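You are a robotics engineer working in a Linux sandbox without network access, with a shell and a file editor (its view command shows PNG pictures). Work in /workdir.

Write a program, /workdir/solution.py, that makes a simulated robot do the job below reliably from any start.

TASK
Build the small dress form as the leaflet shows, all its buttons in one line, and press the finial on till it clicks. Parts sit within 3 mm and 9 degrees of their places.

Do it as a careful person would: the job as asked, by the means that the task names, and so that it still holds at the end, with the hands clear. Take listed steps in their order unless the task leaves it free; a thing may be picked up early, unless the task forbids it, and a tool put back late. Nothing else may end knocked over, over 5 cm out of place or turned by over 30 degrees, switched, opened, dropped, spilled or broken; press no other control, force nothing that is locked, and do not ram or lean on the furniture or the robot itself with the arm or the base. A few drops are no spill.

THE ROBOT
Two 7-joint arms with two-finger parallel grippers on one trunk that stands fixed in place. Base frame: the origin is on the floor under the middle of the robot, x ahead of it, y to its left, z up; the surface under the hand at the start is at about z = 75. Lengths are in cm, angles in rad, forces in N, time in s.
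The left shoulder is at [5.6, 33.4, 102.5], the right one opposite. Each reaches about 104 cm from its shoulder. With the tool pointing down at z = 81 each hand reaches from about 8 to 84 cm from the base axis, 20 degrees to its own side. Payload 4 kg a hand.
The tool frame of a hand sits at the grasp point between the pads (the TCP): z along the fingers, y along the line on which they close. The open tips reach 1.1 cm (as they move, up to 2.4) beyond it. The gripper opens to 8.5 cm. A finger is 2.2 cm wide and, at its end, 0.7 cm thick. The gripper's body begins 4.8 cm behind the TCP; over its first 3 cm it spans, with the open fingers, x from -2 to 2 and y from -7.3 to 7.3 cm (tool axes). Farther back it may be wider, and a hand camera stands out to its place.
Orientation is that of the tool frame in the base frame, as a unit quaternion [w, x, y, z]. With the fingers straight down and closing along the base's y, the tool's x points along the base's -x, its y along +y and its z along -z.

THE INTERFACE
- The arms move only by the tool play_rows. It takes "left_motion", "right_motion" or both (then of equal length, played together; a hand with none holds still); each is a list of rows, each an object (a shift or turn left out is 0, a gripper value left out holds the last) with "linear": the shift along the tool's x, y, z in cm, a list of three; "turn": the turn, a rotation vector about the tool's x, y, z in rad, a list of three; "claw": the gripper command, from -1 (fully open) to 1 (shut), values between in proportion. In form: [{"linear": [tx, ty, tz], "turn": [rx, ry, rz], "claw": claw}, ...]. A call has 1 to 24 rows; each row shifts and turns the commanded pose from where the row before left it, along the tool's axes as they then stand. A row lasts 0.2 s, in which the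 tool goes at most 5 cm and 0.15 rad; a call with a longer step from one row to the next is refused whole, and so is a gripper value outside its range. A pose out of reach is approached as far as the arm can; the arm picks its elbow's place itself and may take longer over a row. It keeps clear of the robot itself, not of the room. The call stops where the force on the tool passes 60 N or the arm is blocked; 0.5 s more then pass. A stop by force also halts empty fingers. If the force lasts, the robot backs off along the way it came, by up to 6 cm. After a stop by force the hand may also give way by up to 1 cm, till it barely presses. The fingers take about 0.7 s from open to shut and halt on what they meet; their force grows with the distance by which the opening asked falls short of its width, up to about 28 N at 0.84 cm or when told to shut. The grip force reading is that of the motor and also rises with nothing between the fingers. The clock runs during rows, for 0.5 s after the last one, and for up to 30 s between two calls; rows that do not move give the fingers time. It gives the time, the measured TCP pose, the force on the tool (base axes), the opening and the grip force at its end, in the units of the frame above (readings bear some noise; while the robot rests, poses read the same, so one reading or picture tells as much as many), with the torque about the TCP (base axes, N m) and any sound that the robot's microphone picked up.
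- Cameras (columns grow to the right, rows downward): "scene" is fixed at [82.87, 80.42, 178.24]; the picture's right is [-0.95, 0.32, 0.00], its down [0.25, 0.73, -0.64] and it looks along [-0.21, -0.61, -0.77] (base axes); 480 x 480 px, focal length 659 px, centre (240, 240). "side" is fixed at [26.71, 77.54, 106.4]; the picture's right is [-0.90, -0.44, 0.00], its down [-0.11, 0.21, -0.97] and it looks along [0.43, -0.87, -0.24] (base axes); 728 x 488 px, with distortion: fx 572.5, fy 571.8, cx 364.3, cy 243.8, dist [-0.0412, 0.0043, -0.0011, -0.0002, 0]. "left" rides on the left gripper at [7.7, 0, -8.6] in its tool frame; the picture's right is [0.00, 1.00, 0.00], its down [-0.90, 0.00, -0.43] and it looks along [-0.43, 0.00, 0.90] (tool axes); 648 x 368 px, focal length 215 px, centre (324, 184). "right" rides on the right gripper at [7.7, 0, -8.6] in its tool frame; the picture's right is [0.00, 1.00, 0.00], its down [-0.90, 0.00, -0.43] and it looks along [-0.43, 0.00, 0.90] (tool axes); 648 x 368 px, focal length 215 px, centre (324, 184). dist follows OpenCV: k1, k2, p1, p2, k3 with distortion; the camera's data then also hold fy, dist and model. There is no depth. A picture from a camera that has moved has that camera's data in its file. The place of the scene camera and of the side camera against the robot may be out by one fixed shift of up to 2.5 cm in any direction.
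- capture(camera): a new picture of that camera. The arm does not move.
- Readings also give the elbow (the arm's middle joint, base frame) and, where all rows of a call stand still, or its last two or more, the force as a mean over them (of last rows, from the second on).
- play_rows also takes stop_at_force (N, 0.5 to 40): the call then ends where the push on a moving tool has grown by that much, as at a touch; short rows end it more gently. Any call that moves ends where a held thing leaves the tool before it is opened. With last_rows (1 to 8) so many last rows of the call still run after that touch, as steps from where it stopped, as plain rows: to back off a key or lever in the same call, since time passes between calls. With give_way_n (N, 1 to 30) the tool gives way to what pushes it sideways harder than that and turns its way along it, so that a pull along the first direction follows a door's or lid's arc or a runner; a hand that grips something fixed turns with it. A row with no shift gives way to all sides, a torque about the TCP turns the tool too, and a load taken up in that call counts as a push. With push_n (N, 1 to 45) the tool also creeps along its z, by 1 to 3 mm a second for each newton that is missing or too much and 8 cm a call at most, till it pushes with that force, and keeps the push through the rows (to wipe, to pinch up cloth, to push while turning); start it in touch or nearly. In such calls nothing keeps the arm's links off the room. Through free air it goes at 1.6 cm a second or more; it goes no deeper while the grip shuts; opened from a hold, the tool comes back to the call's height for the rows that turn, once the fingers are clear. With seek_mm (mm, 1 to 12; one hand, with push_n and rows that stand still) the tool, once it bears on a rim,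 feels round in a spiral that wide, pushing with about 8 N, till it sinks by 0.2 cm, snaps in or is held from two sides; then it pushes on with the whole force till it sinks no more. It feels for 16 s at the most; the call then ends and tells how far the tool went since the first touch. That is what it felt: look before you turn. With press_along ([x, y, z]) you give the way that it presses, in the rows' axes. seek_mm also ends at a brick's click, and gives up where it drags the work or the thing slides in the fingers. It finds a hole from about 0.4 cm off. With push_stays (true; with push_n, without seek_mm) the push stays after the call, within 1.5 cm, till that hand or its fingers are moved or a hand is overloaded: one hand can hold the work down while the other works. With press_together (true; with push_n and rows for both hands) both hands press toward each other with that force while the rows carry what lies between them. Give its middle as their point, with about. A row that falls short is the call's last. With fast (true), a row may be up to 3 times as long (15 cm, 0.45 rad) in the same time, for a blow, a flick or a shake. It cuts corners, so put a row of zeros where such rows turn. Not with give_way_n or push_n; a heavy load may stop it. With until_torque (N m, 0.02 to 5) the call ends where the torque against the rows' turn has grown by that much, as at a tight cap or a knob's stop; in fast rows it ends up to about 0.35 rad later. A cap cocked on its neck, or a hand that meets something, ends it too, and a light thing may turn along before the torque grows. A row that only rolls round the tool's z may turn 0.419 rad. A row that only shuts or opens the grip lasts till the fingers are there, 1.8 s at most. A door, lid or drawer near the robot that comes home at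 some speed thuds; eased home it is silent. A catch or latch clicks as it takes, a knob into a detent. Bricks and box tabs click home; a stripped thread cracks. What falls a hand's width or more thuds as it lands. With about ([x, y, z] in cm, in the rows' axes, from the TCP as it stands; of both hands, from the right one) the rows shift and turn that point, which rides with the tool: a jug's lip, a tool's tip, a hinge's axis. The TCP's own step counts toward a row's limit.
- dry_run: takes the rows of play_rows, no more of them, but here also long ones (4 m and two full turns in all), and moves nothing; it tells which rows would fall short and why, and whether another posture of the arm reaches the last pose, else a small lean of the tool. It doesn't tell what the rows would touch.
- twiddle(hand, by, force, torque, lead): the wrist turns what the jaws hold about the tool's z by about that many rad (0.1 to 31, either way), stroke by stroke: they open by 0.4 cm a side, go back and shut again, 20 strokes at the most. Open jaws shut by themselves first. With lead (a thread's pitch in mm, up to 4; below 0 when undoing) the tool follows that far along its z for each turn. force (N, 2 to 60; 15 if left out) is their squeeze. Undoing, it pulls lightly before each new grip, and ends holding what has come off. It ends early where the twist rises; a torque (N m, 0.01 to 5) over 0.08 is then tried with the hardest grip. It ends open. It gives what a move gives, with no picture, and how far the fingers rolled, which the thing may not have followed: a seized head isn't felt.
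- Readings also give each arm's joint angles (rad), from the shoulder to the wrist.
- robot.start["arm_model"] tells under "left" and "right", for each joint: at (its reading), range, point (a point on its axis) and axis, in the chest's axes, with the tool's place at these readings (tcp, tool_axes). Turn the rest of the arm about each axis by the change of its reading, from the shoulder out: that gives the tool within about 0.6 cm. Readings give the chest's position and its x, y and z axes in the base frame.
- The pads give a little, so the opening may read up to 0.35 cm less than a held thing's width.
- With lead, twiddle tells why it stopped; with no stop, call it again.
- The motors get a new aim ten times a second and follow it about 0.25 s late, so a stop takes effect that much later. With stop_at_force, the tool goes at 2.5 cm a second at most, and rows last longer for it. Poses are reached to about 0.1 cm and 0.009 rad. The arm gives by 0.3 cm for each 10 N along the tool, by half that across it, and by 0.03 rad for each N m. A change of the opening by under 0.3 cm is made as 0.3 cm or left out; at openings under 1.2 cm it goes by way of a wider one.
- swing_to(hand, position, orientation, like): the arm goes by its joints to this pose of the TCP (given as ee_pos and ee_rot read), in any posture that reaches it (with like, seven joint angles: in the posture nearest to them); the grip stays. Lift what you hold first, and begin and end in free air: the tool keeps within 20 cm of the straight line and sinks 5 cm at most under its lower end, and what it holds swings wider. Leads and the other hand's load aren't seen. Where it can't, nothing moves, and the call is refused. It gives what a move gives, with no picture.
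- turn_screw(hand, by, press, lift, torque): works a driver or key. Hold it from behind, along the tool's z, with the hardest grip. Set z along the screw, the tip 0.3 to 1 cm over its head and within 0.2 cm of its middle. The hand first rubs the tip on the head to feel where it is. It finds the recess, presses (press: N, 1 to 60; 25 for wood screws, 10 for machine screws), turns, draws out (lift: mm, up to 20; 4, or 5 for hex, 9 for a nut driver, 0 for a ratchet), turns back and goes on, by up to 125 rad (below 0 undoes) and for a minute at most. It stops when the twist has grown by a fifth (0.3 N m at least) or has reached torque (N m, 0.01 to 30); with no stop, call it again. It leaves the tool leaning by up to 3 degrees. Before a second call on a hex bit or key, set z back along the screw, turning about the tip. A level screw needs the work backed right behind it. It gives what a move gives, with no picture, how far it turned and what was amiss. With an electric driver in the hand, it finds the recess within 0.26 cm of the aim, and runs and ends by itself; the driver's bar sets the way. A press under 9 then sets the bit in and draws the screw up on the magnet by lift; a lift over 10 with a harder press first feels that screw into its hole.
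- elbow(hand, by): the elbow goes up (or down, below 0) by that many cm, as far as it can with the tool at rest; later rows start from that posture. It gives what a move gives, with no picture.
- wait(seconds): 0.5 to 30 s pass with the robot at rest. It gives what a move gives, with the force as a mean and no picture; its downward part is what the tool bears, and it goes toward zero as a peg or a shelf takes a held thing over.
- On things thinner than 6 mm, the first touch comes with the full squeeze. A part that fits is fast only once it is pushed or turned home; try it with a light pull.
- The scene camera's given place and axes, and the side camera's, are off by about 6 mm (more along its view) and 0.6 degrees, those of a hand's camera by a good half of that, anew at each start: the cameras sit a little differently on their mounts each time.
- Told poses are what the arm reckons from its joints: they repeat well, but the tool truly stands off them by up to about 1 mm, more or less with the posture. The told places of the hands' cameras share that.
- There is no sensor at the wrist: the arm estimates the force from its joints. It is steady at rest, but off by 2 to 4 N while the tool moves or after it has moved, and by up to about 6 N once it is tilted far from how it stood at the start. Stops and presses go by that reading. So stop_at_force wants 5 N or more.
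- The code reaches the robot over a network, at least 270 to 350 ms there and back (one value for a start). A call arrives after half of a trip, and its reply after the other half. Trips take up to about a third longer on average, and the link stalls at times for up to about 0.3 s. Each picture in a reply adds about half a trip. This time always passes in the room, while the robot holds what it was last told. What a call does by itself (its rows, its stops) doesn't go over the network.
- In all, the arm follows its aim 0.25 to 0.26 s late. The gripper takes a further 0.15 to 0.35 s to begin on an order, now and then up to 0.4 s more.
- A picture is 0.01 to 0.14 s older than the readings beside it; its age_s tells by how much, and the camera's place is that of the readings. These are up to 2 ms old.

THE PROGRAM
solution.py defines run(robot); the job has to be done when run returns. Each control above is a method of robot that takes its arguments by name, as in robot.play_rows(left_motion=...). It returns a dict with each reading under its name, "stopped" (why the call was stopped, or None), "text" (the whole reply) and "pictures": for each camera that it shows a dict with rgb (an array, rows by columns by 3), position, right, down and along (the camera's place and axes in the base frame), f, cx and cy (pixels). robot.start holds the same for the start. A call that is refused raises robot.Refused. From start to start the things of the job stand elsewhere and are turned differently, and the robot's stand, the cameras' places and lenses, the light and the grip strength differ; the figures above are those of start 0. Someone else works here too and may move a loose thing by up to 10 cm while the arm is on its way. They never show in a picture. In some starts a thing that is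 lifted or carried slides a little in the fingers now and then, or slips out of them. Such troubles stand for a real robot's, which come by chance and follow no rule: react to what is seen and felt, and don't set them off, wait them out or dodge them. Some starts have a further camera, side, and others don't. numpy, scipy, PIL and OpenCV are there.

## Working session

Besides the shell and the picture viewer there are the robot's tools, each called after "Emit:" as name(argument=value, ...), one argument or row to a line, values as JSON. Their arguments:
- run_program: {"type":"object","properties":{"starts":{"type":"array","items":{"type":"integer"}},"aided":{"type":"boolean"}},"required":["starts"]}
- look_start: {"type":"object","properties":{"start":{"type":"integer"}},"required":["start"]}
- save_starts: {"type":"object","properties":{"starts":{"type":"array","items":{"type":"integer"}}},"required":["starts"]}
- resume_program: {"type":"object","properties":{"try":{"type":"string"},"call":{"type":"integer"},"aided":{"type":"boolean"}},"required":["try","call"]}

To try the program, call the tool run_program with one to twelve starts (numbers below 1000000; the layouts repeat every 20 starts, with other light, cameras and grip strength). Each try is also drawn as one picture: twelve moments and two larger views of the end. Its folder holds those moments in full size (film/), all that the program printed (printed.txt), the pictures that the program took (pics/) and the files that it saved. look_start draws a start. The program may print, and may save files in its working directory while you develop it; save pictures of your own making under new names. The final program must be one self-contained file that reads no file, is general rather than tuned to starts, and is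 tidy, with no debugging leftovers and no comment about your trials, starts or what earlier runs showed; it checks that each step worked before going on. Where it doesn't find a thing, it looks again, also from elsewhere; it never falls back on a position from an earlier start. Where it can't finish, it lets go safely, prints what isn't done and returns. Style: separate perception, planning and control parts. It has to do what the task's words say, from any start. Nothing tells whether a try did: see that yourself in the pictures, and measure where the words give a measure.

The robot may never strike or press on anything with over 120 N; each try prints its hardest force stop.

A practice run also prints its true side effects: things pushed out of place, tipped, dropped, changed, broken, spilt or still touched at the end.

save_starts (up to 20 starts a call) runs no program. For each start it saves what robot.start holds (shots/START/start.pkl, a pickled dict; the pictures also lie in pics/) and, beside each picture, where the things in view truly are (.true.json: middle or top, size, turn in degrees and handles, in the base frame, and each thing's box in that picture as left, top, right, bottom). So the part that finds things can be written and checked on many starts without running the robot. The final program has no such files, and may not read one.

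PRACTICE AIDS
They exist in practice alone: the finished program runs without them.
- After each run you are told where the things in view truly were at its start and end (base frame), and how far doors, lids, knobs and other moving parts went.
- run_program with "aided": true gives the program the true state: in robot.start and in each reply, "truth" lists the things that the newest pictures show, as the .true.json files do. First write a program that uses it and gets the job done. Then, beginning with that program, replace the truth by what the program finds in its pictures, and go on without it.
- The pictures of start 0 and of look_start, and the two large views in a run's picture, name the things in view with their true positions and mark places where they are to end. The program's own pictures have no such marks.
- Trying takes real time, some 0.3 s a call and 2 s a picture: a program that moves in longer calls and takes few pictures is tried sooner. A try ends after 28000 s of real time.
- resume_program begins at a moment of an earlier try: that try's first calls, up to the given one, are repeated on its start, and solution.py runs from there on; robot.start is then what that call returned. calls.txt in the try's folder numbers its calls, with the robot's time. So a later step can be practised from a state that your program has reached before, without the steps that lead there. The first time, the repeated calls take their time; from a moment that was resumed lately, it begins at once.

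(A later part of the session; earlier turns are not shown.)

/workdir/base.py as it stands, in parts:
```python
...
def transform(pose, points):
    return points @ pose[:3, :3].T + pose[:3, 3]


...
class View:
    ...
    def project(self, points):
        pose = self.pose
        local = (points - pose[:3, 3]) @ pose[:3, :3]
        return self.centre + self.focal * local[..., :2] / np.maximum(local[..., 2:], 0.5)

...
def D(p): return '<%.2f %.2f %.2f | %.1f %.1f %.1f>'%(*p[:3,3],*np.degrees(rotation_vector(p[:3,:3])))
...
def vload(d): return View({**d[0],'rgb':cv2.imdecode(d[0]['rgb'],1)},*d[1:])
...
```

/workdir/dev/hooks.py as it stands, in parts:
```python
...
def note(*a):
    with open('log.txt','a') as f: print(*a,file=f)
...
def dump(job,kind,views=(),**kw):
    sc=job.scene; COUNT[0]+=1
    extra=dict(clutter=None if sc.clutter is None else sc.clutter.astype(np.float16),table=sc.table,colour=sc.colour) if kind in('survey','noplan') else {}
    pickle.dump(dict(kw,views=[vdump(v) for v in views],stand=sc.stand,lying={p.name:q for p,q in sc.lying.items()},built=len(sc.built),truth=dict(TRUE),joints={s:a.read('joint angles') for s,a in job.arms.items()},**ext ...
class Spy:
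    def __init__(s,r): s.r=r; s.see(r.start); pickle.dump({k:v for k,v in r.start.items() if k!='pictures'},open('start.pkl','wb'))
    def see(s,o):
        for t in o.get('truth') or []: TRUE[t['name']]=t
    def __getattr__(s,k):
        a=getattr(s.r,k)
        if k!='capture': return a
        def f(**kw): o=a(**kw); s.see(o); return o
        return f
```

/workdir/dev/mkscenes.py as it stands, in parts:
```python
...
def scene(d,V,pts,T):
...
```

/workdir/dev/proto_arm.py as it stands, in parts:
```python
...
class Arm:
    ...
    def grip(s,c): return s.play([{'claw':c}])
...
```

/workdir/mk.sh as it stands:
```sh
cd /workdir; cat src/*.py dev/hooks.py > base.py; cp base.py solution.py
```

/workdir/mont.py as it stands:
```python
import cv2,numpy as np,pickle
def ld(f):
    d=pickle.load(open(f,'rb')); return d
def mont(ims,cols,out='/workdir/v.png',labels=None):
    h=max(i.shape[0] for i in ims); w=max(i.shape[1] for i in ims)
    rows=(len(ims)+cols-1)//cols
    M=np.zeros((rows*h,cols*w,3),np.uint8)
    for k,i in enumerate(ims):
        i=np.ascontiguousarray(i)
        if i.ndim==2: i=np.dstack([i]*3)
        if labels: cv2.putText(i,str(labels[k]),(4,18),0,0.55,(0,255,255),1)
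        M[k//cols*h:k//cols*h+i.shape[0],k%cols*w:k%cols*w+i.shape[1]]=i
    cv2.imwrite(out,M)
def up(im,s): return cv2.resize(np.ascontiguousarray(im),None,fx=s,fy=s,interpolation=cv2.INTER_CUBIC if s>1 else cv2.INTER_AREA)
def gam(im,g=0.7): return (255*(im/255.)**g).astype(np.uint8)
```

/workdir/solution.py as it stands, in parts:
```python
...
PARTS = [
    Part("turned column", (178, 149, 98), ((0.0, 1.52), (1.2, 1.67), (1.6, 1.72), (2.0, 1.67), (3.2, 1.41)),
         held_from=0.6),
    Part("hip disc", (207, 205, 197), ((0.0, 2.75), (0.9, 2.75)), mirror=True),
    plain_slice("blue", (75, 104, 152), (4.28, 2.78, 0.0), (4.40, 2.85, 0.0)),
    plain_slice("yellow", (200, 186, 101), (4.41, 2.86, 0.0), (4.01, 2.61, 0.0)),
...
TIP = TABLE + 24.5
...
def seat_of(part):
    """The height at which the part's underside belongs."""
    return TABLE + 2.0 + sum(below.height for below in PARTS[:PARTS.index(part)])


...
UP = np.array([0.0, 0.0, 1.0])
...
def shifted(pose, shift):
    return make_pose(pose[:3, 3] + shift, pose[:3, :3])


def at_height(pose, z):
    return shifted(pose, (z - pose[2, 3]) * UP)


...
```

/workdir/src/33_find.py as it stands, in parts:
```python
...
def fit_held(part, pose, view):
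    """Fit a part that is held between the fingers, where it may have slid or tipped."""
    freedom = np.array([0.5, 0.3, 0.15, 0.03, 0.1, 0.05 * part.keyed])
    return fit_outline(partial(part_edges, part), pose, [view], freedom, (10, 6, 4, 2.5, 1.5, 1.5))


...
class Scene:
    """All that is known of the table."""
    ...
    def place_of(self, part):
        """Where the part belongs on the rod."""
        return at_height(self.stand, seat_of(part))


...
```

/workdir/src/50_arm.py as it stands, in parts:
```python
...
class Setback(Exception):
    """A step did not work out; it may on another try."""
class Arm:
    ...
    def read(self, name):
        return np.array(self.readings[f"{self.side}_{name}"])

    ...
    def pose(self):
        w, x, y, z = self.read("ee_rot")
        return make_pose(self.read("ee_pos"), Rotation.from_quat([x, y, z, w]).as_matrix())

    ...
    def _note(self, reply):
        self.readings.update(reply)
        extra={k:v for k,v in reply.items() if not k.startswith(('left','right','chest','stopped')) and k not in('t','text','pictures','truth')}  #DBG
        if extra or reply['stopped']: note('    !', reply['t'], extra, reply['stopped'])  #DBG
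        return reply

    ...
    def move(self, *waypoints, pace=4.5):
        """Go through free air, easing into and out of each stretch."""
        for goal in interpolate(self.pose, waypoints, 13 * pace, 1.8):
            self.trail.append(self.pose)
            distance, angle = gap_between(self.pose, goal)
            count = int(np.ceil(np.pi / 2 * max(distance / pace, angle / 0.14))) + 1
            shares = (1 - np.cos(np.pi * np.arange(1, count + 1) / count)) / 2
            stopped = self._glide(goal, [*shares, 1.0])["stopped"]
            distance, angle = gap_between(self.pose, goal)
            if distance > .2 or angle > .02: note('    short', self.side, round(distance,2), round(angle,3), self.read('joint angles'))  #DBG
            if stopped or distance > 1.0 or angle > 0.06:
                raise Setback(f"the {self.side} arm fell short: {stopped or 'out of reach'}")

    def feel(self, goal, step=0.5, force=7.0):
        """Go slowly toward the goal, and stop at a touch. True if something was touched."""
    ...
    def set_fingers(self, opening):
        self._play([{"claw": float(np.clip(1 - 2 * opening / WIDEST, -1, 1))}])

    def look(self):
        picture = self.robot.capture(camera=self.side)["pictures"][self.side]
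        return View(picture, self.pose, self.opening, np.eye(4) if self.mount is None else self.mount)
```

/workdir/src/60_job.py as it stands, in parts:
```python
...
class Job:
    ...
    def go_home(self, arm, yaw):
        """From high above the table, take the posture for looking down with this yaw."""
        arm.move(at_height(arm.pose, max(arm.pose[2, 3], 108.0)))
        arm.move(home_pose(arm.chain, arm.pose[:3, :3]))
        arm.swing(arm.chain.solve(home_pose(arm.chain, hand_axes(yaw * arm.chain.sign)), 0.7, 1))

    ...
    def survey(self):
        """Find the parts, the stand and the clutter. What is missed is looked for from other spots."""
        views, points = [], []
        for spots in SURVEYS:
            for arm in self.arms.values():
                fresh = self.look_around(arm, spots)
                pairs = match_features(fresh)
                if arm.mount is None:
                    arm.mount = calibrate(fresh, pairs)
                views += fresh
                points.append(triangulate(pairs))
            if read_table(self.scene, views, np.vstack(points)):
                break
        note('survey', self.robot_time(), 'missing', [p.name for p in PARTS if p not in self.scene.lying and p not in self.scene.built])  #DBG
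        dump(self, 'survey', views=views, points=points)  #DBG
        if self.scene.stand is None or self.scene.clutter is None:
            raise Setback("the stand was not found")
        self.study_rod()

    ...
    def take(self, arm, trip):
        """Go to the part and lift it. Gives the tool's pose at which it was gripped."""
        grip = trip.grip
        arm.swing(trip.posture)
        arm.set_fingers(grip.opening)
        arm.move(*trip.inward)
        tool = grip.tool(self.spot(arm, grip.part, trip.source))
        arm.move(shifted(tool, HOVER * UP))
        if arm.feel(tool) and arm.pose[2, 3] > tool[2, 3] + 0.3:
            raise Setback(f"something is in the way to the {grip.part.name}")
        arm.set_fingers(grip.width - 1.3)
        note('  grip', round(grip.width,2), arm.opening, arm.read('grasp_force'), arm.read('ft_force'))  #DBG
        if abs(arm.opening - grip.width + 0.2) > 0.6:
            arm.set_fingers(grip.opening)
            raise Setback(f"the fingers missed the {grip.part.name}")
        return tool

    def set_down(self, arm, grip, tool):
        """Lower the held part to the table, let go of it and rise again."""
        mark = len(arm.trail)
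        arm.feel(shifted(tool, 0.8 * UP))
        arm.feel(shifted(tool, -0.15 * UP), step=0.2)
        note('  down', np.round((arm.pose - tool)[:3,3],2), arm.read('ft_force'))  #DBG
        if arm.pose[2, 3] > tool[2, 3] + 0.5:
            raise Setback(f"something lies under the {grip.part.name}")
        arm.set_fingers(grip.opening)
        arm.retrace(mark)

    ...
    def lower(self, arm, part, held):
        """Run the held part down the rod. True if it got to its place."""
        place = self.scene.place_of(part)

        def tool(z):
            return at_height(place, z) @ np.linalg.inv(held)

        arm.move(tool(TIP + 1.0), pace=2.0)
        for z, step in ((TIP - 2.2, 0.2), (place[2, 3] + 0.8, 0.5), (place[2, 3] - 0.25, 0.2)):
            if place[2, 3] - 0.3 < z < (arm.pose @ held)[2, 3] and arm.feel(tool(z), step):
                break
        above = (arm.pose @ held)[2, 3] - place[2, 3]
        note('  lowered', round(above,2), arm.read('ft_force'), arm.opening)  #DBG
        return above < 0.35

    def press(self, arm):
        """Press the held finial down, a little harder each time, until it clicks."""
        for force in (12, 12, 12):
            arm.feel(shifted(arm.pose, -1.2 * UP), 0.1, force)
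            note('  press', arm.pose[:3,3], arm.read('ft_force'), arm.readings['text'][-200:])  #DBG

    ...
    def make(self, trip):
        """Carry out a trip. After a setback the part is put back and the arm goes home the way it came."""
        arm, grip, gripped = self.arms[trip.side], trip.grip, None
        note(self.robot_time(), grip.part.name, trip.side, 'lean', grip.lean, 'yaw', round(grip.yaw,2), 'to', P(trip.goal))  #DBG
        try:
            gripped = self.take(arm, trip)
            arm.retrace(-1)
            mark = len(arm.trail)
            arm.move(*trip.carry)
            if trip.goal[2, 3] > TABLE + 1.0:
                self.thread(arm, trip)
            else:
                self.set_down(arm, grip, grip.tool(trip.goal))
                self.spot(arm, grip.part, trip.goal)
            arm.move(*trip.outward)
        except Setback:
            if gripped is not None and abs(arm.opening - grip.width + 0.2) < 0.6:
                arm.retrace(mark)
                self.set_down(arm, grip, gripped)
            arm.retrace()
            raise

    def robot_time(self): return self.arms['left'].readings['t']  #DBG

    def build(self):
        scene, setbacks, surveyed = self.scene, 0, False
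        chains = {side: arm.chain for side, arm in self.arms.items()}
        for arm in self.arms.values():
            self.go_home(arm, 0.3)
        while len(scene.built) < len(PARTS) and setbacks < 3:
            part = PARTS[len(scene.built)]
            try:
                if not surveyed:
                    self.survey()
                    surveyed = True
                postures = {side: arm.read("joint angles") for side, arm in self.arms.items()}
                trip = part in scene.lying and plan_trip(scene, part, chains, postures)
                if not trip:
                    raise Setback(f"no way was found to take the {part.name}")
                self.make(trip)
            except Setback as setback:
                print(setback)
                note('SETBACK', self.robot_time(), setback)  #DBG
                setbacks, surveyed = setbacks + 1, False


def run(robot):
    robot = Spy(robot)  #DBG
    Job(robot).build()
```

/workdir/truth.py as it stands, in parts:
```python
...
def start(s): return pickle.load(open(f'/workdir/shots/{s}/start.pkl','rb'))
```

Emit:
resume_program(
  try="009_start0",
  call=377,
  aided=true,
)

```text
start 0: the program ran to its end; ended at 955 s after 9 calls; force stops 0; side effects: form teal is still touched; picture: runs/010_start0/film.png
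truly, at the start (base frame, cm): dress form foot middle [64.3, 3.8, 87.2], turned 87.0 degrees; turned column middle [77.9, -8.6, 76.6], turned -151.0 degrees; hip disc middle [50.9, 3.1, 75.4], turned 46.0 degrees; blue slice middle [67.1, 27.0, 75.8], turned -79.0 degrees; yellow slice middle [46.9, -29.5, 75.8], turned -22.0 degrees; green slice middle [50.0, 17.3, 75.8], turned -63.0 degrees; pink slice middle [76.1, 31.5, 75.8], turned 174.0 degrees; purple slice middle [48.2, -15.7, 75.8], turned 78.0 degrees; orange slice middle [76.5, 8.1, 75.8], turned 116.0 degrees; teal slice middle [57.2, -18.5, 75.8], turned -112.0 degrees; red slice middle [56.8, 33.7, 75.8], turned 21.0 degrees; cream shoulder slice middle [59.2, 23.5, 76.0], turned -93.0 degrees; neck piece middle [60.9, -6.4, 75.7], turned 42.0 degrees; neck ring middle [55.5, -37.6, 75.4], turned -173.0 degrees; top finial middle [69.4, -32.8, 76.3], turned 134.0 degrees; book middle [77.3, -20.7, 78.9], turned -96.0 degrees
truly, at the end (base frame, cm): dress form foot middle [64.4, 3.8, 87.2], turned 87.0 degrees; turned column middle [64.4, 3.8, 78.6], turned -122.0 degrees; hip disc middle [64.5, 3.8, 80.6], turned 47.0 degrees; blue slice middle [64.4, 3.8, 81.9], turned 87.0 degrees; yellow slice middle [64.4, 3.8, 83.5], turned 87.0 degrees; green slice middle [64.4, 3.8, 85.1], turned 86.0 degrees; pink slice middle [64.4, 3.8, 86.7], turned 86.0 degrees; purple slice middle [64.7, 3.8, 88.3], turned 86.0 degrees; orange slice middle [65.0, 3.8, 89.9], turned 87.0 degrees; teal slice middle [57.0, -18.4, 80.3], turned -113.0 degrees; red slice middle [56.8, 33.7, 75.8], turned 21.0 degrees; cream shoulder slice middle [59.2, 23.5, 76.0], turned -93.0 degrees; neck piece middle [60.9,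 -6.4, 75.7], turned 42.0 degrees; neck ring middle [55.5, -37.6, 75.4], turned -173.0 degrees; top finial middle [69.4, -32.8, 76.3], turned 134.0 degrees; book middle [77.3, -20.7, 78.9], turned -96.0 degrees
```

```bash
cd /workdir && cat runs/010_start0/log.txt | cut -c1-250; python - <<'EOF'
from mont import *
mont([up(gam(cv2.imread(f'runs/010_start0/x_{t}.png')[130:368,170:480]),2) for t in 'abce'],2,labels='abce')
EOF
```

```text
a [57.20 -18.42 77.14 y90.0 t179.8] 7.47 0.1 {'name': 'teal slice', 'centre': [57.2, -18.5, 75.8], 'size': [8.3, 5.6, 1.6], 'yaw': -112.0, 'tilt': 0, 'foot_top_z': [75.0, 76.6]}
b [57.21 -18.44 77.33 y53.1 t179.7] 5.36 24.5 {'name': 'teal slice', 'centre': [57.1, -18.4, 75.9], 'size': [8.3, 5.6, 1.6], 'yaw': -112.0, 'tilt': 1, 'foot_top_z': [75.0, 76.7]}
c [57.24 -18.49 82.16 y0.0 t179.9] 5.08 16.4 {'name': 'teal slice', 'centre': [57.0, -18.4, 80.3], 'size': [8.3, 5.6, 1.6], 'yaw': -113.0, 'tilt': 7, 'foot_top_z': [79.2, 81.5]}
d [57.24 -18.49 82.16 y0.0 t179.9] 5.08 16.4 {'name': 'teal slice', 'centre': [57.0, -18.4, 80.3], 'size': [8.3, 5.6, 1.6], 'yaw': -113.0, 'tilt': 7, 'foot_top_z': [79.2, 81.5]}
e [57.24 -18.49 82.16 y0.0 t179.9] 5.08 16.4 {'name': 'teal slice', 'centre': [57.0, -18.4, 80.3], 'size': [8.3, 5.6, 1.6], 'yaw': -113.0, 'tilt': 7, 'foot_top_z': [79.1, 81.5]}
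```

View /workdir/v.png

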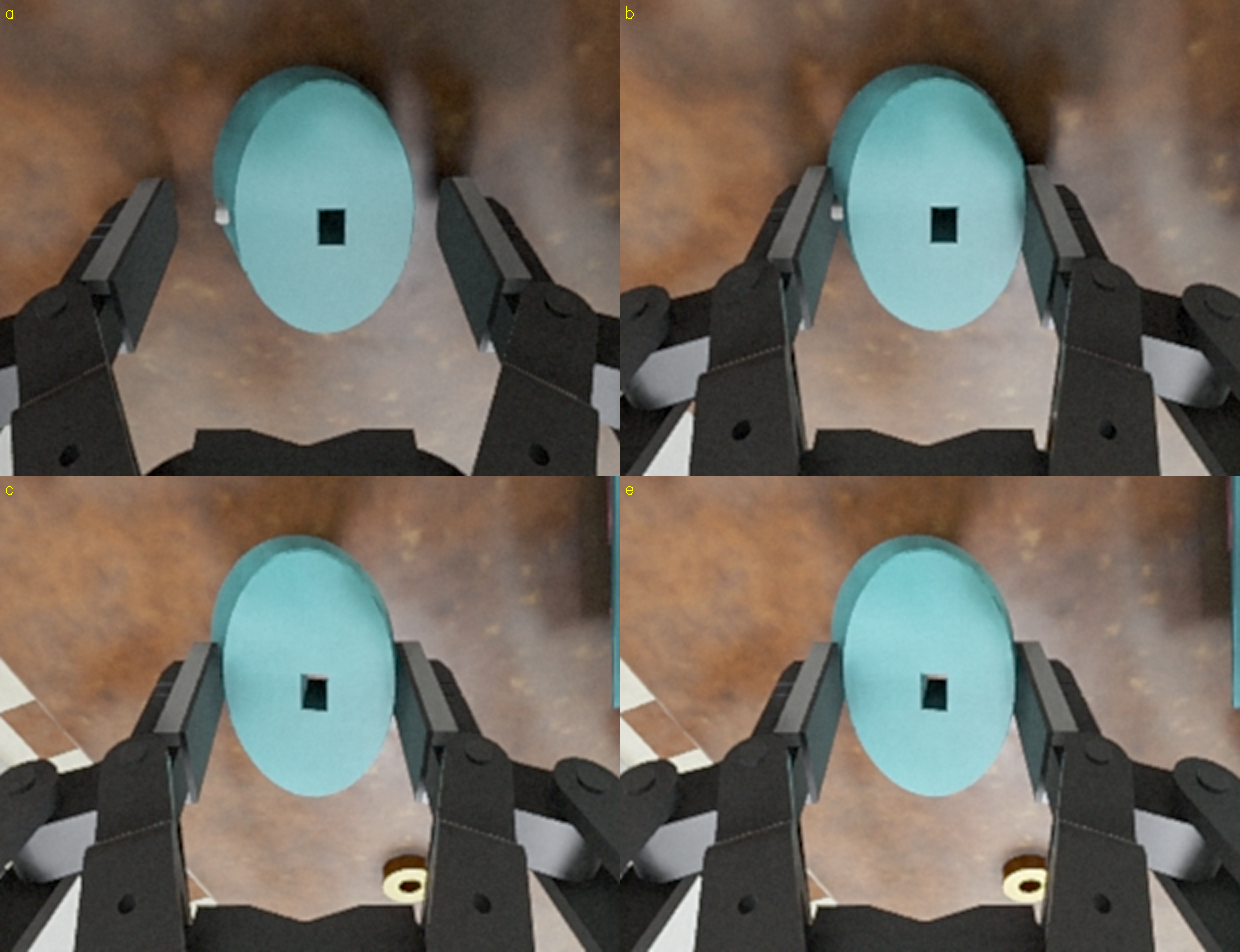

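```bash
cd /workdir && python - <<'EOF'
p='src/50_arm.py'; s=open(p).read()
s=s.replace('''picture = self.robot.capture(camera=self.side)["pictures"][self.side]''','''picture = self._note(self.robot.capture(camera=self.side))["pictures"][self.side]''')
s=s.replace("if distance > .2 or angle > .02: note","if distance > .45 or angle > .02: note")
s=s.replace("reply['t'], extra, reply['stopped'])","reply['t'], extra, (reply['stopped'] or '')[:90])")
open(p,'w').write(s)
p='src/33_find.py'; s=open(p).read()
s=s.replace("freedom = np.array([0.5, 0.3, 0.15, 0.03, 0.1, 0.05 * part.keyed])","freedom = np.array([0.5, 0.3, 0.3, 0.08, 0.1, 0.05 * part.keyed])")
open(p,'w').write(s)
p='src/60_job.py'; s=open(p).read()
s=s.replace("arm.set_fingers(grip.width - 1.3)","arm.set_fingers(0.0)")
s=s.replace("if abs(arm.opening - grip.width + 0.2) > 0.6:","if not -0.9 < arm.opening - grip.width < 0.4:")
s=s.replace("if gripped is not None and abs(arm.opening - grip.width + 0.2) < 0.6:","if gripped is not None and grip.width / 2 < arm.opening < grip.width + 0.4:")
s=s.replace('''        arm.feel(shifted(tool, 0.8 * UP))
        arm.feel(shifted(tool, -0.15 * UP), step=0.2)
''','''        if not arm.feel(shifted(tool, 1.0 * UP)):
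            arm.feel(shifted(tool, -0.15 * UP), step=0.2)
''').replace('''        if arm.pose[2, 3] > tool[2, 3] + 0.5:
            raise Setback(f"something lies under the {grip.part.name}")
''','')
a=s.index("        for z, step in ((TIP - 2.2"); b=s.index("    def press(")
s=s[:a]+'''        for level, step, force in ((TIP - 2.2, 0.2, 7), (seat + 0.8, 0.5, 12), (seat - 0.25, 0.2, 7)):
            level, before = max(level, seat - 0.25), np.inf
            while level + 0.45 < height() < before - 0.1:
                before = height()
                arm.feel(shifted(arm.pose, (level - before) * UP), step, force)
                note('    at', round(height() - seat,2), arm.read('ft_force'), arm.opening)  #DBG
            if height() > level + 0.6:
                break
        return height() < seat + 0.35

'''+s[b:]
s=s.replace('''        place = self.scene.place_of(part)

        def tool(z):
            return at_height(place, z) @ np.linalg.inv(held)

        arm.move(tool(TIP + 1.0), pace=2.0)
''','''        seat = seat_of(part)

        def height():
            return (arm.pose @ held)[2, 3]

        arm.move(at_height(self.scene.stand, TIP + 1.0) @ np.linalg.inv(held), pace=2.0)
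''')
s=s.replace("    def build(self):\n        scene, setbacks, surveyed = self.scene, 0, False","    def build(self):\n        scene, setbacks, surveyed = self.scene, 0, False\n        surveyed = bool(STATE)  #DBG")
s=s.replace("        for arm in self.arms.values():\n            self.go_home(arm, 0.3)\n        while","        for arm in self.arms.values():\n            if STATE: break  #DBG\n            self.go_home(arm, 0.3)\n        while")
s=s.replace("        note(self.robot_time(), grip.part.name,","        dump(self, 'state')  #DBG\n        note(self.robot_time(), 'call', self.robot.calls, 'd', COUNT[0], grip.part.name,")
s=s.replace("    Job(robot).build()","    if STATE: return restore(Job(robot)).build()  #DBG\n    Job(robot).build()")
open(p,'w').write(s)
p='dev/hooks.py'; s=open(p).read()
s=s[:s.index('class Spy')]+'''STATE={}
class Spy:
    def __init__(s,r):
        s.r=r; s.calls=STATE.get('calls',0); s.start={**STATE.get('start',{}),**r.start}; s.see(r.start); pickle.dump({k:v for k,v in s.start.items() if k!='pictures'},open('start.pkl','wb'))
    def see(s,o):
        for t in o.get('truth') or []: TRUE[t['name']]=t
    def __getattr__(s,k):
        a=getattr(s.r,k)
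        if k=='Refused': return a
        def f(**kw): s.calls+=1; o=a(**kw); s.see(o); return o
        return f
BY={p.name:p for p in PARTS}
def scene_from(d): return Scene(d['stand'],d['clutter'].astype(float),d['table'],d['colour'],{BY[n]:q for n,q in d['lying'].items()},PARTS[:d['built']])
def restore(job):
    job.scene=scene_from(STATE)
    for k,a in job.arms.items(): a.mount=STATE['mounts'][k]
    return job
'''
s=s.replace("built=len(sc.built),","built=len(sc.built),calls=job.robot.calls,mounts={s:a.mount for s,a in job.arms.items()},").replace("in('survey','noplan')","in('survey','noplan','state')")
s=s.replace("sc.clutter.astype(np.float16)","sc.clutter.astype(np.float16)")
open(p,'w').write(s)
EOF
cat > res.py <<'EOF'
"""res.py RUN DUMPNO [extra.py]: solution.py that resumes from that dump"""
import sys,glob,pickle,zlib,base64,os
os.system('sh /workdir/mk.sh')
d=glob.glob('/workdir/runs/%s*'%sys.argv[1])[0]
S=pickle.load(open(glob.glob(d+'/d%03d_*'%int(sys.argv[2]))[0],'rb')); 
if 'clutter' not in S:
    V=pickle.load(open(sorted(f for f in glob.glob(d+'/d*_s[ut][ra]*') if int(f.split('/d')[-1][:3])<=int(sys.argv[2]))[-1],'rb')); S.update({k:V[k] for k in('clutter','table','colour')})
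    if 'mounts' not in S: S['mounts']={'right':V['views'][0][3],'left':V['views'][6][3]}
S['start']={'arm_model':pickle.load(open(d+'/start.pkl','rb'))['arm_model']}; S.pop('views'); print('call',S.get('calls'))
open('/workdir/solution.py','a').write('\nimport zlib,base64\nSTATE.update(pickle.loads(zlib.decompress(base64.b64decode(%r))))\n'%base64.b64encode(zlib.compress(pickle.dumps(S)))+(open(sys.argv[3]).read() if sys.argv[3:] else ''))
EOF
ls runs/009_start0 | grep mounted | tail -1; python res.py 009 $(ls runs/009_start0 | grep mounted | tail -1 | cut -c2-4 | awk '{print $1+1}'); ls runs/009_start0 | tail -14
```

```text
d039_mounted.pkl
call None
d038_aim.pkl
d039_mounted.pkl
d040_spot.pkl
d041_survey.pkl
d042_rod.pkl
d043_survey.pkl
d044_rod.pkl
film
film.png
log.txt
pics
printed.txt
solution.py
start.pkl
```

Emit:
resume_program(
  try="009_start0",
  call=370,
  aided=true,
)

```text
start 0: the program crashed; ended at 912 s after 5 calls; force stops 0; side effects: none; picture: runs/011_start0/film.png
truly, at the start (base frame, cm): dress form foot middle [64.3, 3.8, 87.2], turned 87.0 degrees; turned column middle [77.9, -8.6, 76.6], turned -151.0 degrees; hip disc middle [50.9, 3.1, 75.4], turned 46.0 degrees; blue slice middle [67.1, 27.0, 75.8], turned -79.0 degrees; yellow slice middle [46.9, -29.5, 75.8], turned -22.0 degrees; green slice middle [50.0, 17.3, 75.8], turned -63.0 degrees; pink slice middle [76.1, 31.5, 75.8], turned 174.0 degrees; purple slice middle [48.2, -15.7, 75.8], turned 78.0 degrees; orange slice middle [76.5, 8.1, 75.8], turned 116.0 degrees; teal slice middle [57.2, -18.5, 75.8], turned -112.0 degrees; red slice middle [56.8, 33.7, 75.8], turned 21.0 degrees; cream shoulder slice middle [59.2, 23.5, 76.0], turned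 -93.0 degrees; neck piece middle [60.9, -6.4, 75.7], turned 42.0 degrees; neck ring middle [55.5, -37.6, 75.4], turned -173.0 degrees; top finial middle [69.4, -32.8, 76.3], turned 134.0 degrees; book middle [77.3, -20.7, 78.9], turned -96.0 degrees
truly, at the end (base frame, cm): dress form foot middle [64.4, 3.8, 87.2], turned 87.0 degrees; turned column middle [64.4, 3.8, 78.6], turned -122.0 degrees; hip disc middle [64.5, 3.8, 80.6], turned 47.0 degrees; blue slice middle [64.4, 3.8, 81.9], turned 87.0 degrees; yellow slice middle [64.4, 3.8, 83.5], turned 87.0 degrees; green slice middle [64.4, 3.8, 85.1], turned 86.0 degrees; pink slice middle [64.4, 3.8, 86.7], turned 86.0 degrees; purple slice middle [64.7, 3.8, 88.3], turned 86.0 degrees; orange slice middle [65.0, 3.8, 89.9], turned 87.0 degrees; teal slice middle [57.2, -18.5, 75.8], turned -112.0 degrees; red slice middle [56.8, 33.7, 75.8], turned 21.0 degrees; cream shoulder slice middle [59.2, 23.5, 76.0], turned -93.0 degrees; neck piece middle [60.9, -6.4, 75.7], turned 42.0 degrees; neck ring middle [55.5, -37.6, 75.4], turned -173.0 degrees; top finial middle [69.4, -32.8, 76.3], turned 134.0 degrees; book middle [77.3, -20.7, 78.9], turned -96.0 degrees
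Traceback (most recent call last):
  File "solution.py", line 1444, in run
    if STATE: return restore(Job(robot)).build()  #DBG
                     ~~~~~~~~~~~~~~~~~~~~~~~~~^^
  File "solution.py", line 1435, in build
    self.make(trip)
    ~~~~~~~~~^^^^^^
  File "solution.py", line 1399, in make
    gripped = self.take(arm, trip)
  File "solution.py", line 1303, in take
    tool = grip.tool(self.spot(arm, grip.part, trip.source))
                     ~~~~~~~~~^^^^^^^^^^^^^^^^^^^^^^^^^^^^^
  File "solution.py", line 1286, in spot
    view = arm.look()
  File "solution.py", line 1197, in look
    picture = self._note(self.robot.capture(camera=self.side))["pictures"][self.side]
              ~~~~~~~~~~^^^^^^^^^^^^^^^^^^^^^^^^^^^^^^^^^^^^^^
  File "solution.py", line 1135, in _note
    if extra or reply['stopped']: note('    !', reply['t'], extra, (reply['stopped'] or '')[:90])  #DBG
                                                ~~~~~^^^^^
KeyError: 't'
```

```bash
cd /workdir && cat > dev/runs.py <<'EOF'
import sys; sys.path.insert(0,'/workdir')
from base import *; from mont import *
import glob,os
def dumps(run,kind=''):
    for f in sorted(glob.glob('/workdir/runs/%s*/d*%s.pkl'%(run,kind))):
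        d=pickle.load(open(f,'rb')); d['views']=[vload(v) for v in d['views']]; d['file']=f[14:]; yield d
def draw(v,segs,pose,im=None,s=3,col=(0,0,255)):
    if im is None: im=up(gam(v.rgb[...,::-1]),s)
    for a,b in (v.project(transform(pose,segs))+.5)*s-.5: cv2.line(im,tuple(np.round(a*4).astype(int)),tuple(np.round(b*4).astype(int)),col,1,cv2.LINE_AA,2)
    return im
def crop(im,v,pt,r,s=3):
    c=((v.project(np.array(pt))+.5)*s).astype(int); im=cv2.copyMakeBorder(im,r,r,r,r,0); c=np.clip(c,0,[im.shape[1]-2*r,im.shape[0]-2*r]); return im[c[1]:c[1]+2*r,c[0]:c[0]+2*r]
EOF
python - <<'EOF'
from dev.runs import *
for k,d in enumerate(dumps('009')):
    if 'surv' in d['file'] or k>16: continue
    print(d['file'][11:],*[np.round((np.linalg.inv(v.tool)@v.told)[:3,3],2) for v in d['views']])
EOF
```

```text
d002_rod.pkl [ 7.73  0.   -8.6 ] [ 7.76 -0.02 -8.59] [ 7.74 -0.03 -8.59] [ 7.76 -0.02 -8.59] [ 7.77  0.02 -8.55]
d003_spot.pkl [ 7.78  0.03 -8.49]
d004_spot.pkl [ 7.73 -0.05 -8.59]
d005_spot.pkl [ 7.72 -0.1  -8.6 ]
d006_aim.pkl [ 7.73 -0.05 -8.56] [ 7.71 -0.07 -8.56]
d007_aim.pkl [ 7.76 -0.05 -8.54] [ 7.74 -0.06 -8.56]
d008_mounted.pkl [ 7.73 -0.08 -8.51]
d009_spot.pkl [ 7.71 -0.06 -8.7 ]
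d010_aim.pkl [ 7.7  -0.09 -8.72] [ 7.73 -0.06 -8.72]
d011_mounted.pkl [ 7.69 -0.09 -8.64]
d012_spot.pkl [ 7.73 -0.02 -8.62]
d013_spot.pkl [ 7.67  0.04 -8.59]
d014_spot.pkl [ 7.76 -0.07 -8.62]
d015_aim.pkl [ 7.77 -0.05 -8.61] [ 7.81 -0.08 -8.62]
d016_aim.pkl [ 7.78 -0.05 -8.59] [ 7.79 -0.07 -8.62]
d017_mounted.pkl [ 7.78 -0.04 -8.55]
```

```bash
cd /workdir && python - <<'EOF'
p='src/50_arm.py'; s=open(p).read()
s=s.replace('''    def look(self):
        picture = self._note(self.robot.capture(camera=self.side))["pictures"][self.side]''','''    def settle(self):
        self._note(self.robot.wait(seconds=0.5))

    def look(self):
        self.settle()
        picture = self.robot.capture(camera=self.side)["pictures"][self.side]''')
open(p,'w').write(s)
p='src/60_job.py'; s=open(p).read()
s=s.replace('''        arm.move(at_height(self.scene.stand, TIP + 1.0) @ np.linalg.inv(held), pace=2.0)
''','''        over = at_height(self.scene.stand, TIP + 1.0) @ np.linalg.inv(held)
        arm.move(over, pace=2.0)
        arm.settle()
        note('    over', D(np.linalg.inv(over) @ arm.pose))  #DBG
        arm.feel(shifted(over, -0.5 * UP))
        arm.settle()
        note('    over', D(np.linalg.inv(shifted(over, -0.5 * UP)) @ arm.pose))  #DBG
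''')
open(p,'w').write(s)
EOF
python res.py 009 40
```

```text
call None
```

Emit:
resume_program(
  try="009_start0",
  call=370,
  aided=true,
)

```text
start 0: the program ran to its end; ended at 1787 s after 410 calls; force stops 0; side effects: none; picture: runs/012_start0/film.png
truly, at the start (base frame, cm): dress form foot middle [64.3, 3.8, 87.2], turned 87.0 degrees; turned column middle [77.9, -8.6, 76.6], turned -151.0 degrees; hip disc middle [50.9, 3.1, 75.4], turned 46.0 degrees; blue slice middle [67.1, 27.0, 75.8], turned -79.0 degrees; yellow slice middle [46.9, -29.5, 75.8], turned -22.0 degrees; green slice middle [50.0, 17.3, 75.8], turned -63.0 degrees; pink slice middle [76.1, 31.5, 75.8], turned 174.0 degrees; purple slice middle [48.2, -15.7, 75.8], turned 78.0 degrees; orange slice middle [76.5, 8.1, 75.8], turned 116.0 degrees; teal slice middle [57.2, -18.5, 75.8], turned -112.0 degrees; red slice middle [56.8, 33.7, 75.8], turned 21.0 degrees; cream shoulder slice middle [59.2, 23.5, 76.0], turned -93.0 degrees; neck piece middle [60.9, -6.4, 75.7], turned 42.0 degrees; neck ring middle [55.5, -37.6, 75.4], turned -173.0 degrees; top finial middle [69.4, -32.8, 76.3], turned 134.0 degrees; book middle [77.3, -20.7, 78.9], turned -96.0 degrees
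truly, at the end (base frame, cm): dress form foot middle [64.4, 3.8, 87.2], turned 87.0 degrees; turned column middle [64.5, 3.8, 78.6], turned -121.0 degrees; hip disc middle [64.5, 3.8, 80.6], turned 47.0 degrees; blue slice middle [64.4, 3.8, 81.9], turned 87.0 degrees; yellow slice middle [64.5, 3.8, 83.5], turned 87.0 degrees; green slice middle [64.4, 3.8, 85.1], turned 86.0 degrees; pink slice middle [64.4, 3.8, 86.7], turned 87.0 degrees; purple slice middle [64.7, 3.8, 88.2], turned 87.0 degrees; orange slice middle [65.0, 3.7, 89.8], turned 87.0 degrees; teal slice middle [65.0, 3.8, 91.4], turned 88.0 degrees; red slice middle [64.6, 3.8, 93.0], turned 88.0 degrees; cream shoulder slice middle [64.4, 3.8, 94.9], turned 87.0 degrees; neck piece middle [64.4, 3.8, 96.6], turned 42.0 degrees; neck ring middle [64.5, 3.8, 97.8], turned -143.0 degrees; top finial middle [64.4, 3.8, 99.8], turned 133.0 degrees
something is in the way to the teal slice
```

```bash
cd /workdir && cat runs/012_start0/log.txt | cut -c1-330
```

```text
892.5 call 0 d 1 teal slice right lean 0.0 yaw 0.0 to [58.00 -18.00 75.00 y86.2 t0.0]
  spot teal slice moved [0.03 0.01] score 0.91 [57.71 -18.65 75.03 y-112.5 t0.0] T[57.2, -18.5, 75.8] y-112.0 h1.6
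  grip 5.7 5.36 26.8 [ 0.5 -1.6  3.8]
    ! 937.1 {} stopped in row 5 (right hand): the force on the tool changed by as much as was asked; the 
  down [-0.02  0.02  0.81] [-1.3  0.4  0.5]
  spot teal slice moved [0.42 0.  ] score 0.69 [58.40 -17.85 75.02 y86.1 t0.0] T[59.1, -18.0, 75.8] y87.0 h1.6
948.0 call 20 d 4 teal slice right lean 0.5 yaw 0.0 to [58.00 -16.50 75.00 y86.2 t0.0]
  spot teal slice moved [0.03 0.  ] score 0.64 [58.38 -17.84 75.01 y86.1 t0.0] T[59.1, -18.0, 75.8] y87.0 h1.6
    ! 966.1 {} stopped in row 11 (right hand): the force on the tool changed by as much as was asked; the
SETBACK 979.6 something is in the way to the teal slice
  sureness shoulder slice 2.0
survey 1185.0 missing []
rod fits [(0.7, 90), (0.7, 88), (0.7, 86), (0.62, 131), (0.62, 125), (0.62, 47)]
rod [64.47 3.76 99.54 y87.7 t0.1] 0.7 T[64.4, 3.8, 87.2] y87.0 h24.5
1225.8 call 146 d 8 teal slice right lean 1.03 yaw 3.14 to [64.47 3.76 90.70 y87.7 t0.0]
  spot teal slice moved [0.07 0.  ] score 0.63 [53.29 -19.96 75.03 y84.9 t0.0] T[53.9, -20.1, 75.8] y85.0 h1.6
  grip 5.7 5.36 28.0 [-0.1  0.6  6.3]
  held <0.14 -0.14 -0.34 | 6.8 -0.1 0.5> 0.9 160 [55.67 2.29 100.20 y88.0 t6.7] T[56.4, 2.2, 100.9] y88.0 h1.6
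  held <0.11 -0.11 -0.25 | 8.1 2.6 0.1> 0.88 171 [64.25 -5.78 100.19 y88.2 t8.7] T[65.0, -5.9, 100.8] y89.0 h1.6
  stand [64.38 3.89 99.50 y87.7 t0.0] 0.66 76 T[64.4, 3.8, 87.2] y87.0 h24.5
    over <-0.07 -0.00 0.00 | 0.1 -0.3 -0.3>
    over <-0.03 0.00 0.00 | 0.0 -0.0 0.3>
    at 6.62 [0.7 1.1 1.2] 5.12
    at 0.75 [1.7 0.6 0.5] 5.12
    at 0.11 [0.2 0.5 7. ] 5.08
  mounted <0.00 0.05 0.10 | -0.0 -0.0 -0.1> 0.85 0.57 T[65.0, 3.8, 91.5] y88.0 h1.6 T[64.4, 3.8, 87.2] y87.0 h24.5
1293.8 call 176 d 12 red slice left lean 0.0 yaw 3.14 to [52.00 18.00 75.00 y87.7 t0.0]
  spot red slice moved [0.05 0.01] score 0.64 [56.87 33.89 75.02 y21.0 t0.0] T[56.8, 33.7, 75.8] y21.0 h1.6
  grip 4.8 4.37 27.8 [-3.2 -1.2  5.1]
    ! 1322.8 {} stopped in row 6 (left hand): the force on the tool changed by as much as was asked; the c
  down [0.07 0.02 0.44] [-1.7 -0.5  2.2]
  spot red slice moved [0.27 0.01] score 0.6 [52.26 17.95 75.00 y88.2 t0.0] T[52.4, 17.9, 75.8] y88.0 h1.6
1333.7 call 195 d 15 red slice right lean 1.03 yaw 3.14 to [64.38 3.89 92.30 y87.7 t0.0]
  spot red slice moved [0.12 0.  ] score 0.83 [52.17 18.03 75.01 y88.1 t0.0] T[52.4, 17.9, 75.8] y88.0 h1.6
  grip 4.8 4.43 27.7 [-0.1 -0.5  3.9]
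  held <0.00 -0.04 -0.15 | 4.2 -0.3 -0.5> 0.8 183 [55.98 2.28 100.36 y86.9 t4.1] T[56.3, 2.2, 101.1] y87.0 h1.6
  held <-0.00 -0.05 -0.12 | 4.4 0.0 -0.5> 0.82 180 [63.97 -6.34 100.39 y87.4 t4.3] T[64.3, -6.4, 101.1] y88.0 h1.6
  stand [64.38 3.89 99.50 y87.7 t0.0] 0.66 71 T[64.4, 3.8, 87.2] y87.0 h24.5
    over <-0.01 0.07 -0.00 | 0.1 -0.1 0.0>
    over <0.04 0.00 -0.02 | 0.1 -0.1 0.0>
    at 4.92 [-3.2  1.4  3.2] 4.4
    at 0.82 [-4.8 -2.3  3.8] 4.4
    at 0.07 [-5.6 -1.6  7.8] 4.4
  mounted <0.08 -0.01 0.02 | 0.0 0.0 0.1> 0.87 0.76 T[64.6, 3.8, 93.0] y88.0 h1.6 T[64.4, 3.8, 87.2] y87.0 h24.5
1396.2 call 227 d 19 shoulder slice left lean 0.0 yaw 3.14 to [56.50 21.00 75.00 y87.7 t0.0]
  spot shoulder slice moved [0.05 0.  ] score 0.8 [59.24 23.39 75.04 y-93.0 t0.0] T[59.2, 23.5, 76.0] y-93.0 h2.1
  grip 3.82 3.69 28.0 [-2.1  0.2  1.1]
  down [ 0.1   0.03 -0.02] [-0.9 -0.9  3.4]
  spot shoulder slice moved [0.16 0.01] score 0.74 [56.65 20.96 75.00 y88.3 t0.0] T[56.6, 21.0, 76.0] y88.0 h2.1
1448.2 call 247 d 22 shoulder slice right lean 1.03 yaw 3.14 to [64.38 3.89 93.90 y87.7 t0.0]
  spot shoulder slice moved [0.13 0.  ] score 0.96 [56.55 21.03 75.01 y88.0 t0.0] T[56.6, 21.0, 76.0] y88.0 h2.1
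  grip 3.82 3.69 27.9 [-0.8  1.5  1.8]
  held <-0.06 0.03 0.04 | 0.4 -0.5 0.2> 0.98 109 [56.32 2.22 100.54 y87.6 t0.5] T[56.3, 2.1, 101.6] y88.0 h2.1
  held <-0.07 0.05 0.05 | 0.4 -0.3 0.2> 0.98 113 [63.96 -6.45 100.57 y88.1 t0.3] T[64.0, -6.5, 101.6] y88.0 h2.1
  stand [64.40 3.84 99.50 y87.7 t0.0] 0.78 76 T[64.4, 3.8, 87.2] y87.0 h24.5
    over <0.05 -0.01 0.04 | 0.0 0.2 0.3>
    over <-0.04 0.04 -0.03 | -0.1 0.1 -0.3>
    at 3.41 [-0.8  0.3  1.8] 3.69
    at 0.8 [-3.8  1.9  2.1] 3.69
    at -0.03 [-3.6  0.8  4.6] 3.69
  mounted <0.01 -0.04 0.10 | 0.0 -0.0 0.1> 0.97 0.8 T[64.4, 3.8, 94.9] y88.0 h2.1 T[64.4, 3.8, 87.2] y87.0 h24.5
1509.4 call 279 d 26 neck piece right lean 1.03 yaw 1.57 to [64.40 3.84 96.00 y87.7 t0.0]
  spot neck piece moved [0.06 0.  ] score 0.85 [60.86 -6.38 75.00 y87.7 t0.0] T[60.9, -6.4, 75.7] y42.0 h1.4
  grip 2.62 2.48 28.0 [-1.1  0.9  3.5]
  held <0.07 -0.02 0.10 | 0.7 -0.3 0.0> 0.96 92 [62.17 -3.35 100.55 y87.3 t0.9] T[62.3, -3.4, 101.1] y41.0 h1.4
  held <0.07 0.15 0.27 | 4.9 -1.0 -0.2> 0.78 91 [59.08 4.10 100.83 y87.7 t4.7] T[59.4, 4.0, 101.2] y42.0 h1.4
  stand [64.37 3.88 99.50 y87.7 t0.0] 0.79 124 T[64.4, 3.8, 87.2] y87.0 h24.5
    over <-0.05 -0.02 0.08 | -0.1 -0.3 0.1>
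    over <0.06 0.02 0.02 | -0.2 0.2 -0.0>
    ! 1565.4 {} stopped in row 15 (right hand): the force on the tool changed by as much as was asked; the
    at 2.02 [-1.1  0.4  3.6] 2.45
    ! 1567.3 {} stopped in row 5 (right hand): the force on the tool changed by as much as was asked; the 
    at 2.01 [-1.1  0.3  3.3] 2.45
  held <0.03 -0.13 0.10 | -0.9 -1.3 0.1> 0.53 87 [62.31 -3.38 100.64 y87.8 t1.6] T[62.5, -3.4, 101.1] y44.0 h1.4
  held <0.06 -0.05 -0.08 | 16.1 -0.7 0.1> 0.76 83 [59.32 4.10 100.40 y87.9 t16.0] T[59.6, 4.0, 101.0] y44.0 h1.4
  stand [64.36 3.88 99.50 y87.7 t0.0] 0.84 124 T[64.4, 3.8, 87.2] y87.0 h24.5
    over <0.00 -0.04 0.04 | -0.1 -0.4 0.1>
    over <0.02 0.01 -0.01 | -0.1 -0.0 -0.1>
    at 1.23 [-0.5  1.6  3.5] 2.39
    at -0.04 [-0.5  2.4  5. ] 2.39
  mounted <-0.06 -0.01 0.05 | -0.0 -0.0 0.0> 0.82 0.79 T[64.5, 3.8, 96.6] y43.0 h1.4 T[64.4, 3.8, 87.2] y87.0 h24.5
1607.6 call 327 d 31 neck ring left lean 1.03 yaw 0.52 to [64.36 3.88 97.40 y87.7 t0.0]
  spot neck ring moved [0.14 0.  ] score 0.87 [55.49 -37.62 75.01 y59.0 t0.0] T[55.5, -37.6, 75.4] y-173.0 h0.9
  grip 3.06 2.94 27.4 [-3.1 -2.   1.3]
  held <-0.02 -0.04 0.02 | 1.0 0.1 -0.0> 0.95 81 [56.76 2.10 100.47 y88.0 t0.9] T[56.7, 2.2, 100.9] y-143.0 h0.9
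  held <0.00 -0.03 -0.07 | 1.6 -1.1 -0.0> 0.94 80 [61.88 8.69 100.38 y87.5 t1.8] T[61.8, 8.7, 100.9] y-143.0 h0.9
  stand [64.48 3.70 99.50 y87.7 t0.0] 0.78 120 T[64.4, 3.8, 87.2] y87.0 h24.5
    over <-0.02 0.00 0.05 | 0.1 -0.5 -0.1>
    over <0.03 -0.03 -0.01 | -0.2 0.2 0.0>
    at -0.06 [-3.8 -2.5 -0.7] 2.94
  mounted <0.04 -0.02 -0.06 | 0.0 0.0 0.0> 0.82 0.41 T[64.5, 3.8, 97.8] y-143.0 h0.9 T[64.4, 3.8, 87.2] y87.0 h24.5
1670.5 call 356 d 35 finial right lean 0.25 yaw 3.14 to [58.00 -9.00 75.00 y26.6 t0.0]
  spot finial moved [0.1 0. ] score 0.66 [69.30 -32.83 75.00 y26.6 t0.0] T[69.4, -32.8, 76.3] y134.0 h2.7
  grip 2.44 2.39 27.9 [-3.4  0.6  0.7]
  down [-0.01 -0.06  0.07] [-3.4  0.   4.7]
  spot finial moved [0.07 0.  ] score 0.65 [57.93 -9.02 75.00 y26.6 t0.0] T[58.0, -9.0, 76.3] y135.0 h2.7
1721.5 call 376 d 38 finial left lean 1.03 yaw 0.52 to [64.48 3.70 98.30 y87.7 t0.0]
  spot finial moved [0.16 0.  ] score 0.6 [58.06 -9.11 75.00 y87.7 t0.0] T[58.0, -9.0, 76.3] y135.0 h2.7
  grip 2.44 2.36 28.0 [-2.1 -0.6  0.6]
  held <-0.04 -0.04 -0.04 | 0.0 1.0 -0.1> 0.62 34 [57.20 2.01 100.35 y87.6 t0.9] T[57.1, 2.2, 101.7] y135.0 h2.7
  held <-0.00 0.03 -0.03 | -0.2 -0.2 -0.2> 0.71 34 [62.13 8.10 100.52 y87.5 t0.6] T[62.1, 8.2, 101.9] y135.0 h2.7
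  stand [64.45 3.69 99.50 y87.7 t0.0] 0.76 78 T[64.4, 3.8, 87.2] y87.0 h24.5
    over <0.03 -0.05 0.02 | -0.2 -0.1 0.2>
    over <0.01 0.02 -0.04 | -0.2 0.3 -0.1>
    at 0.21 [-2.6 -0.4  7.6] 2.36
    at 0.17 [-2.2  0.3 12.6] 2.36
    ! 1770.7 {'heard': 'snap'} 
  press [ 63.88   4.74 100.35] [-3.1 -0.4 19.9] , -46.19, 142.5]
left joints allow a turn about the tool's z of: [5.061, -1.92]
chest position: [-0.05, 0.01, 102.47]
chest axes: [[1.0, 0.0, 0.0004], [0.0, 1.0, 0.0], [-0.0004, 0.0, 1.0]]
heard: snap
    ! 1773.5 {} stopped in row 10 (left hand): the force on the tool changed by as much as was asked; the 
  press [ 63.88   4.71 100.28] [-3.6 -0.4  1.9]  [0.0, 1.0, 0.0], [-0.0001, 0.0, 1.0]]
stopped in row 10 (left hand): the force on the tool changed by as much as was asked; the commanded pose now lies on the row's line, as far along as the tool got
    ! 1776.5 {} stopped in row 11 (left hand): the force on the tool changed by as much as was asked; the 
  press [ 63.87   4.72 100.27] [-1.2 -1.6  1. ] .0], [0.0, 1.0, 0.0], [0.0, 0.0, 1.0]]
stopped in row 11 (left hand): the force on the tool changed by as much as was asked; the commanded pose now lies on the row's line, as far along as the tool got
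  mounted <-0.00 -0.08 0.07 | 0.0 -0.0 -0.0> 0.73 0.49 T[64.4, 3.8, 99.8] y133.0 h2.7 T[64.4, 3.8, 87.2] y87.0 h24.5
```

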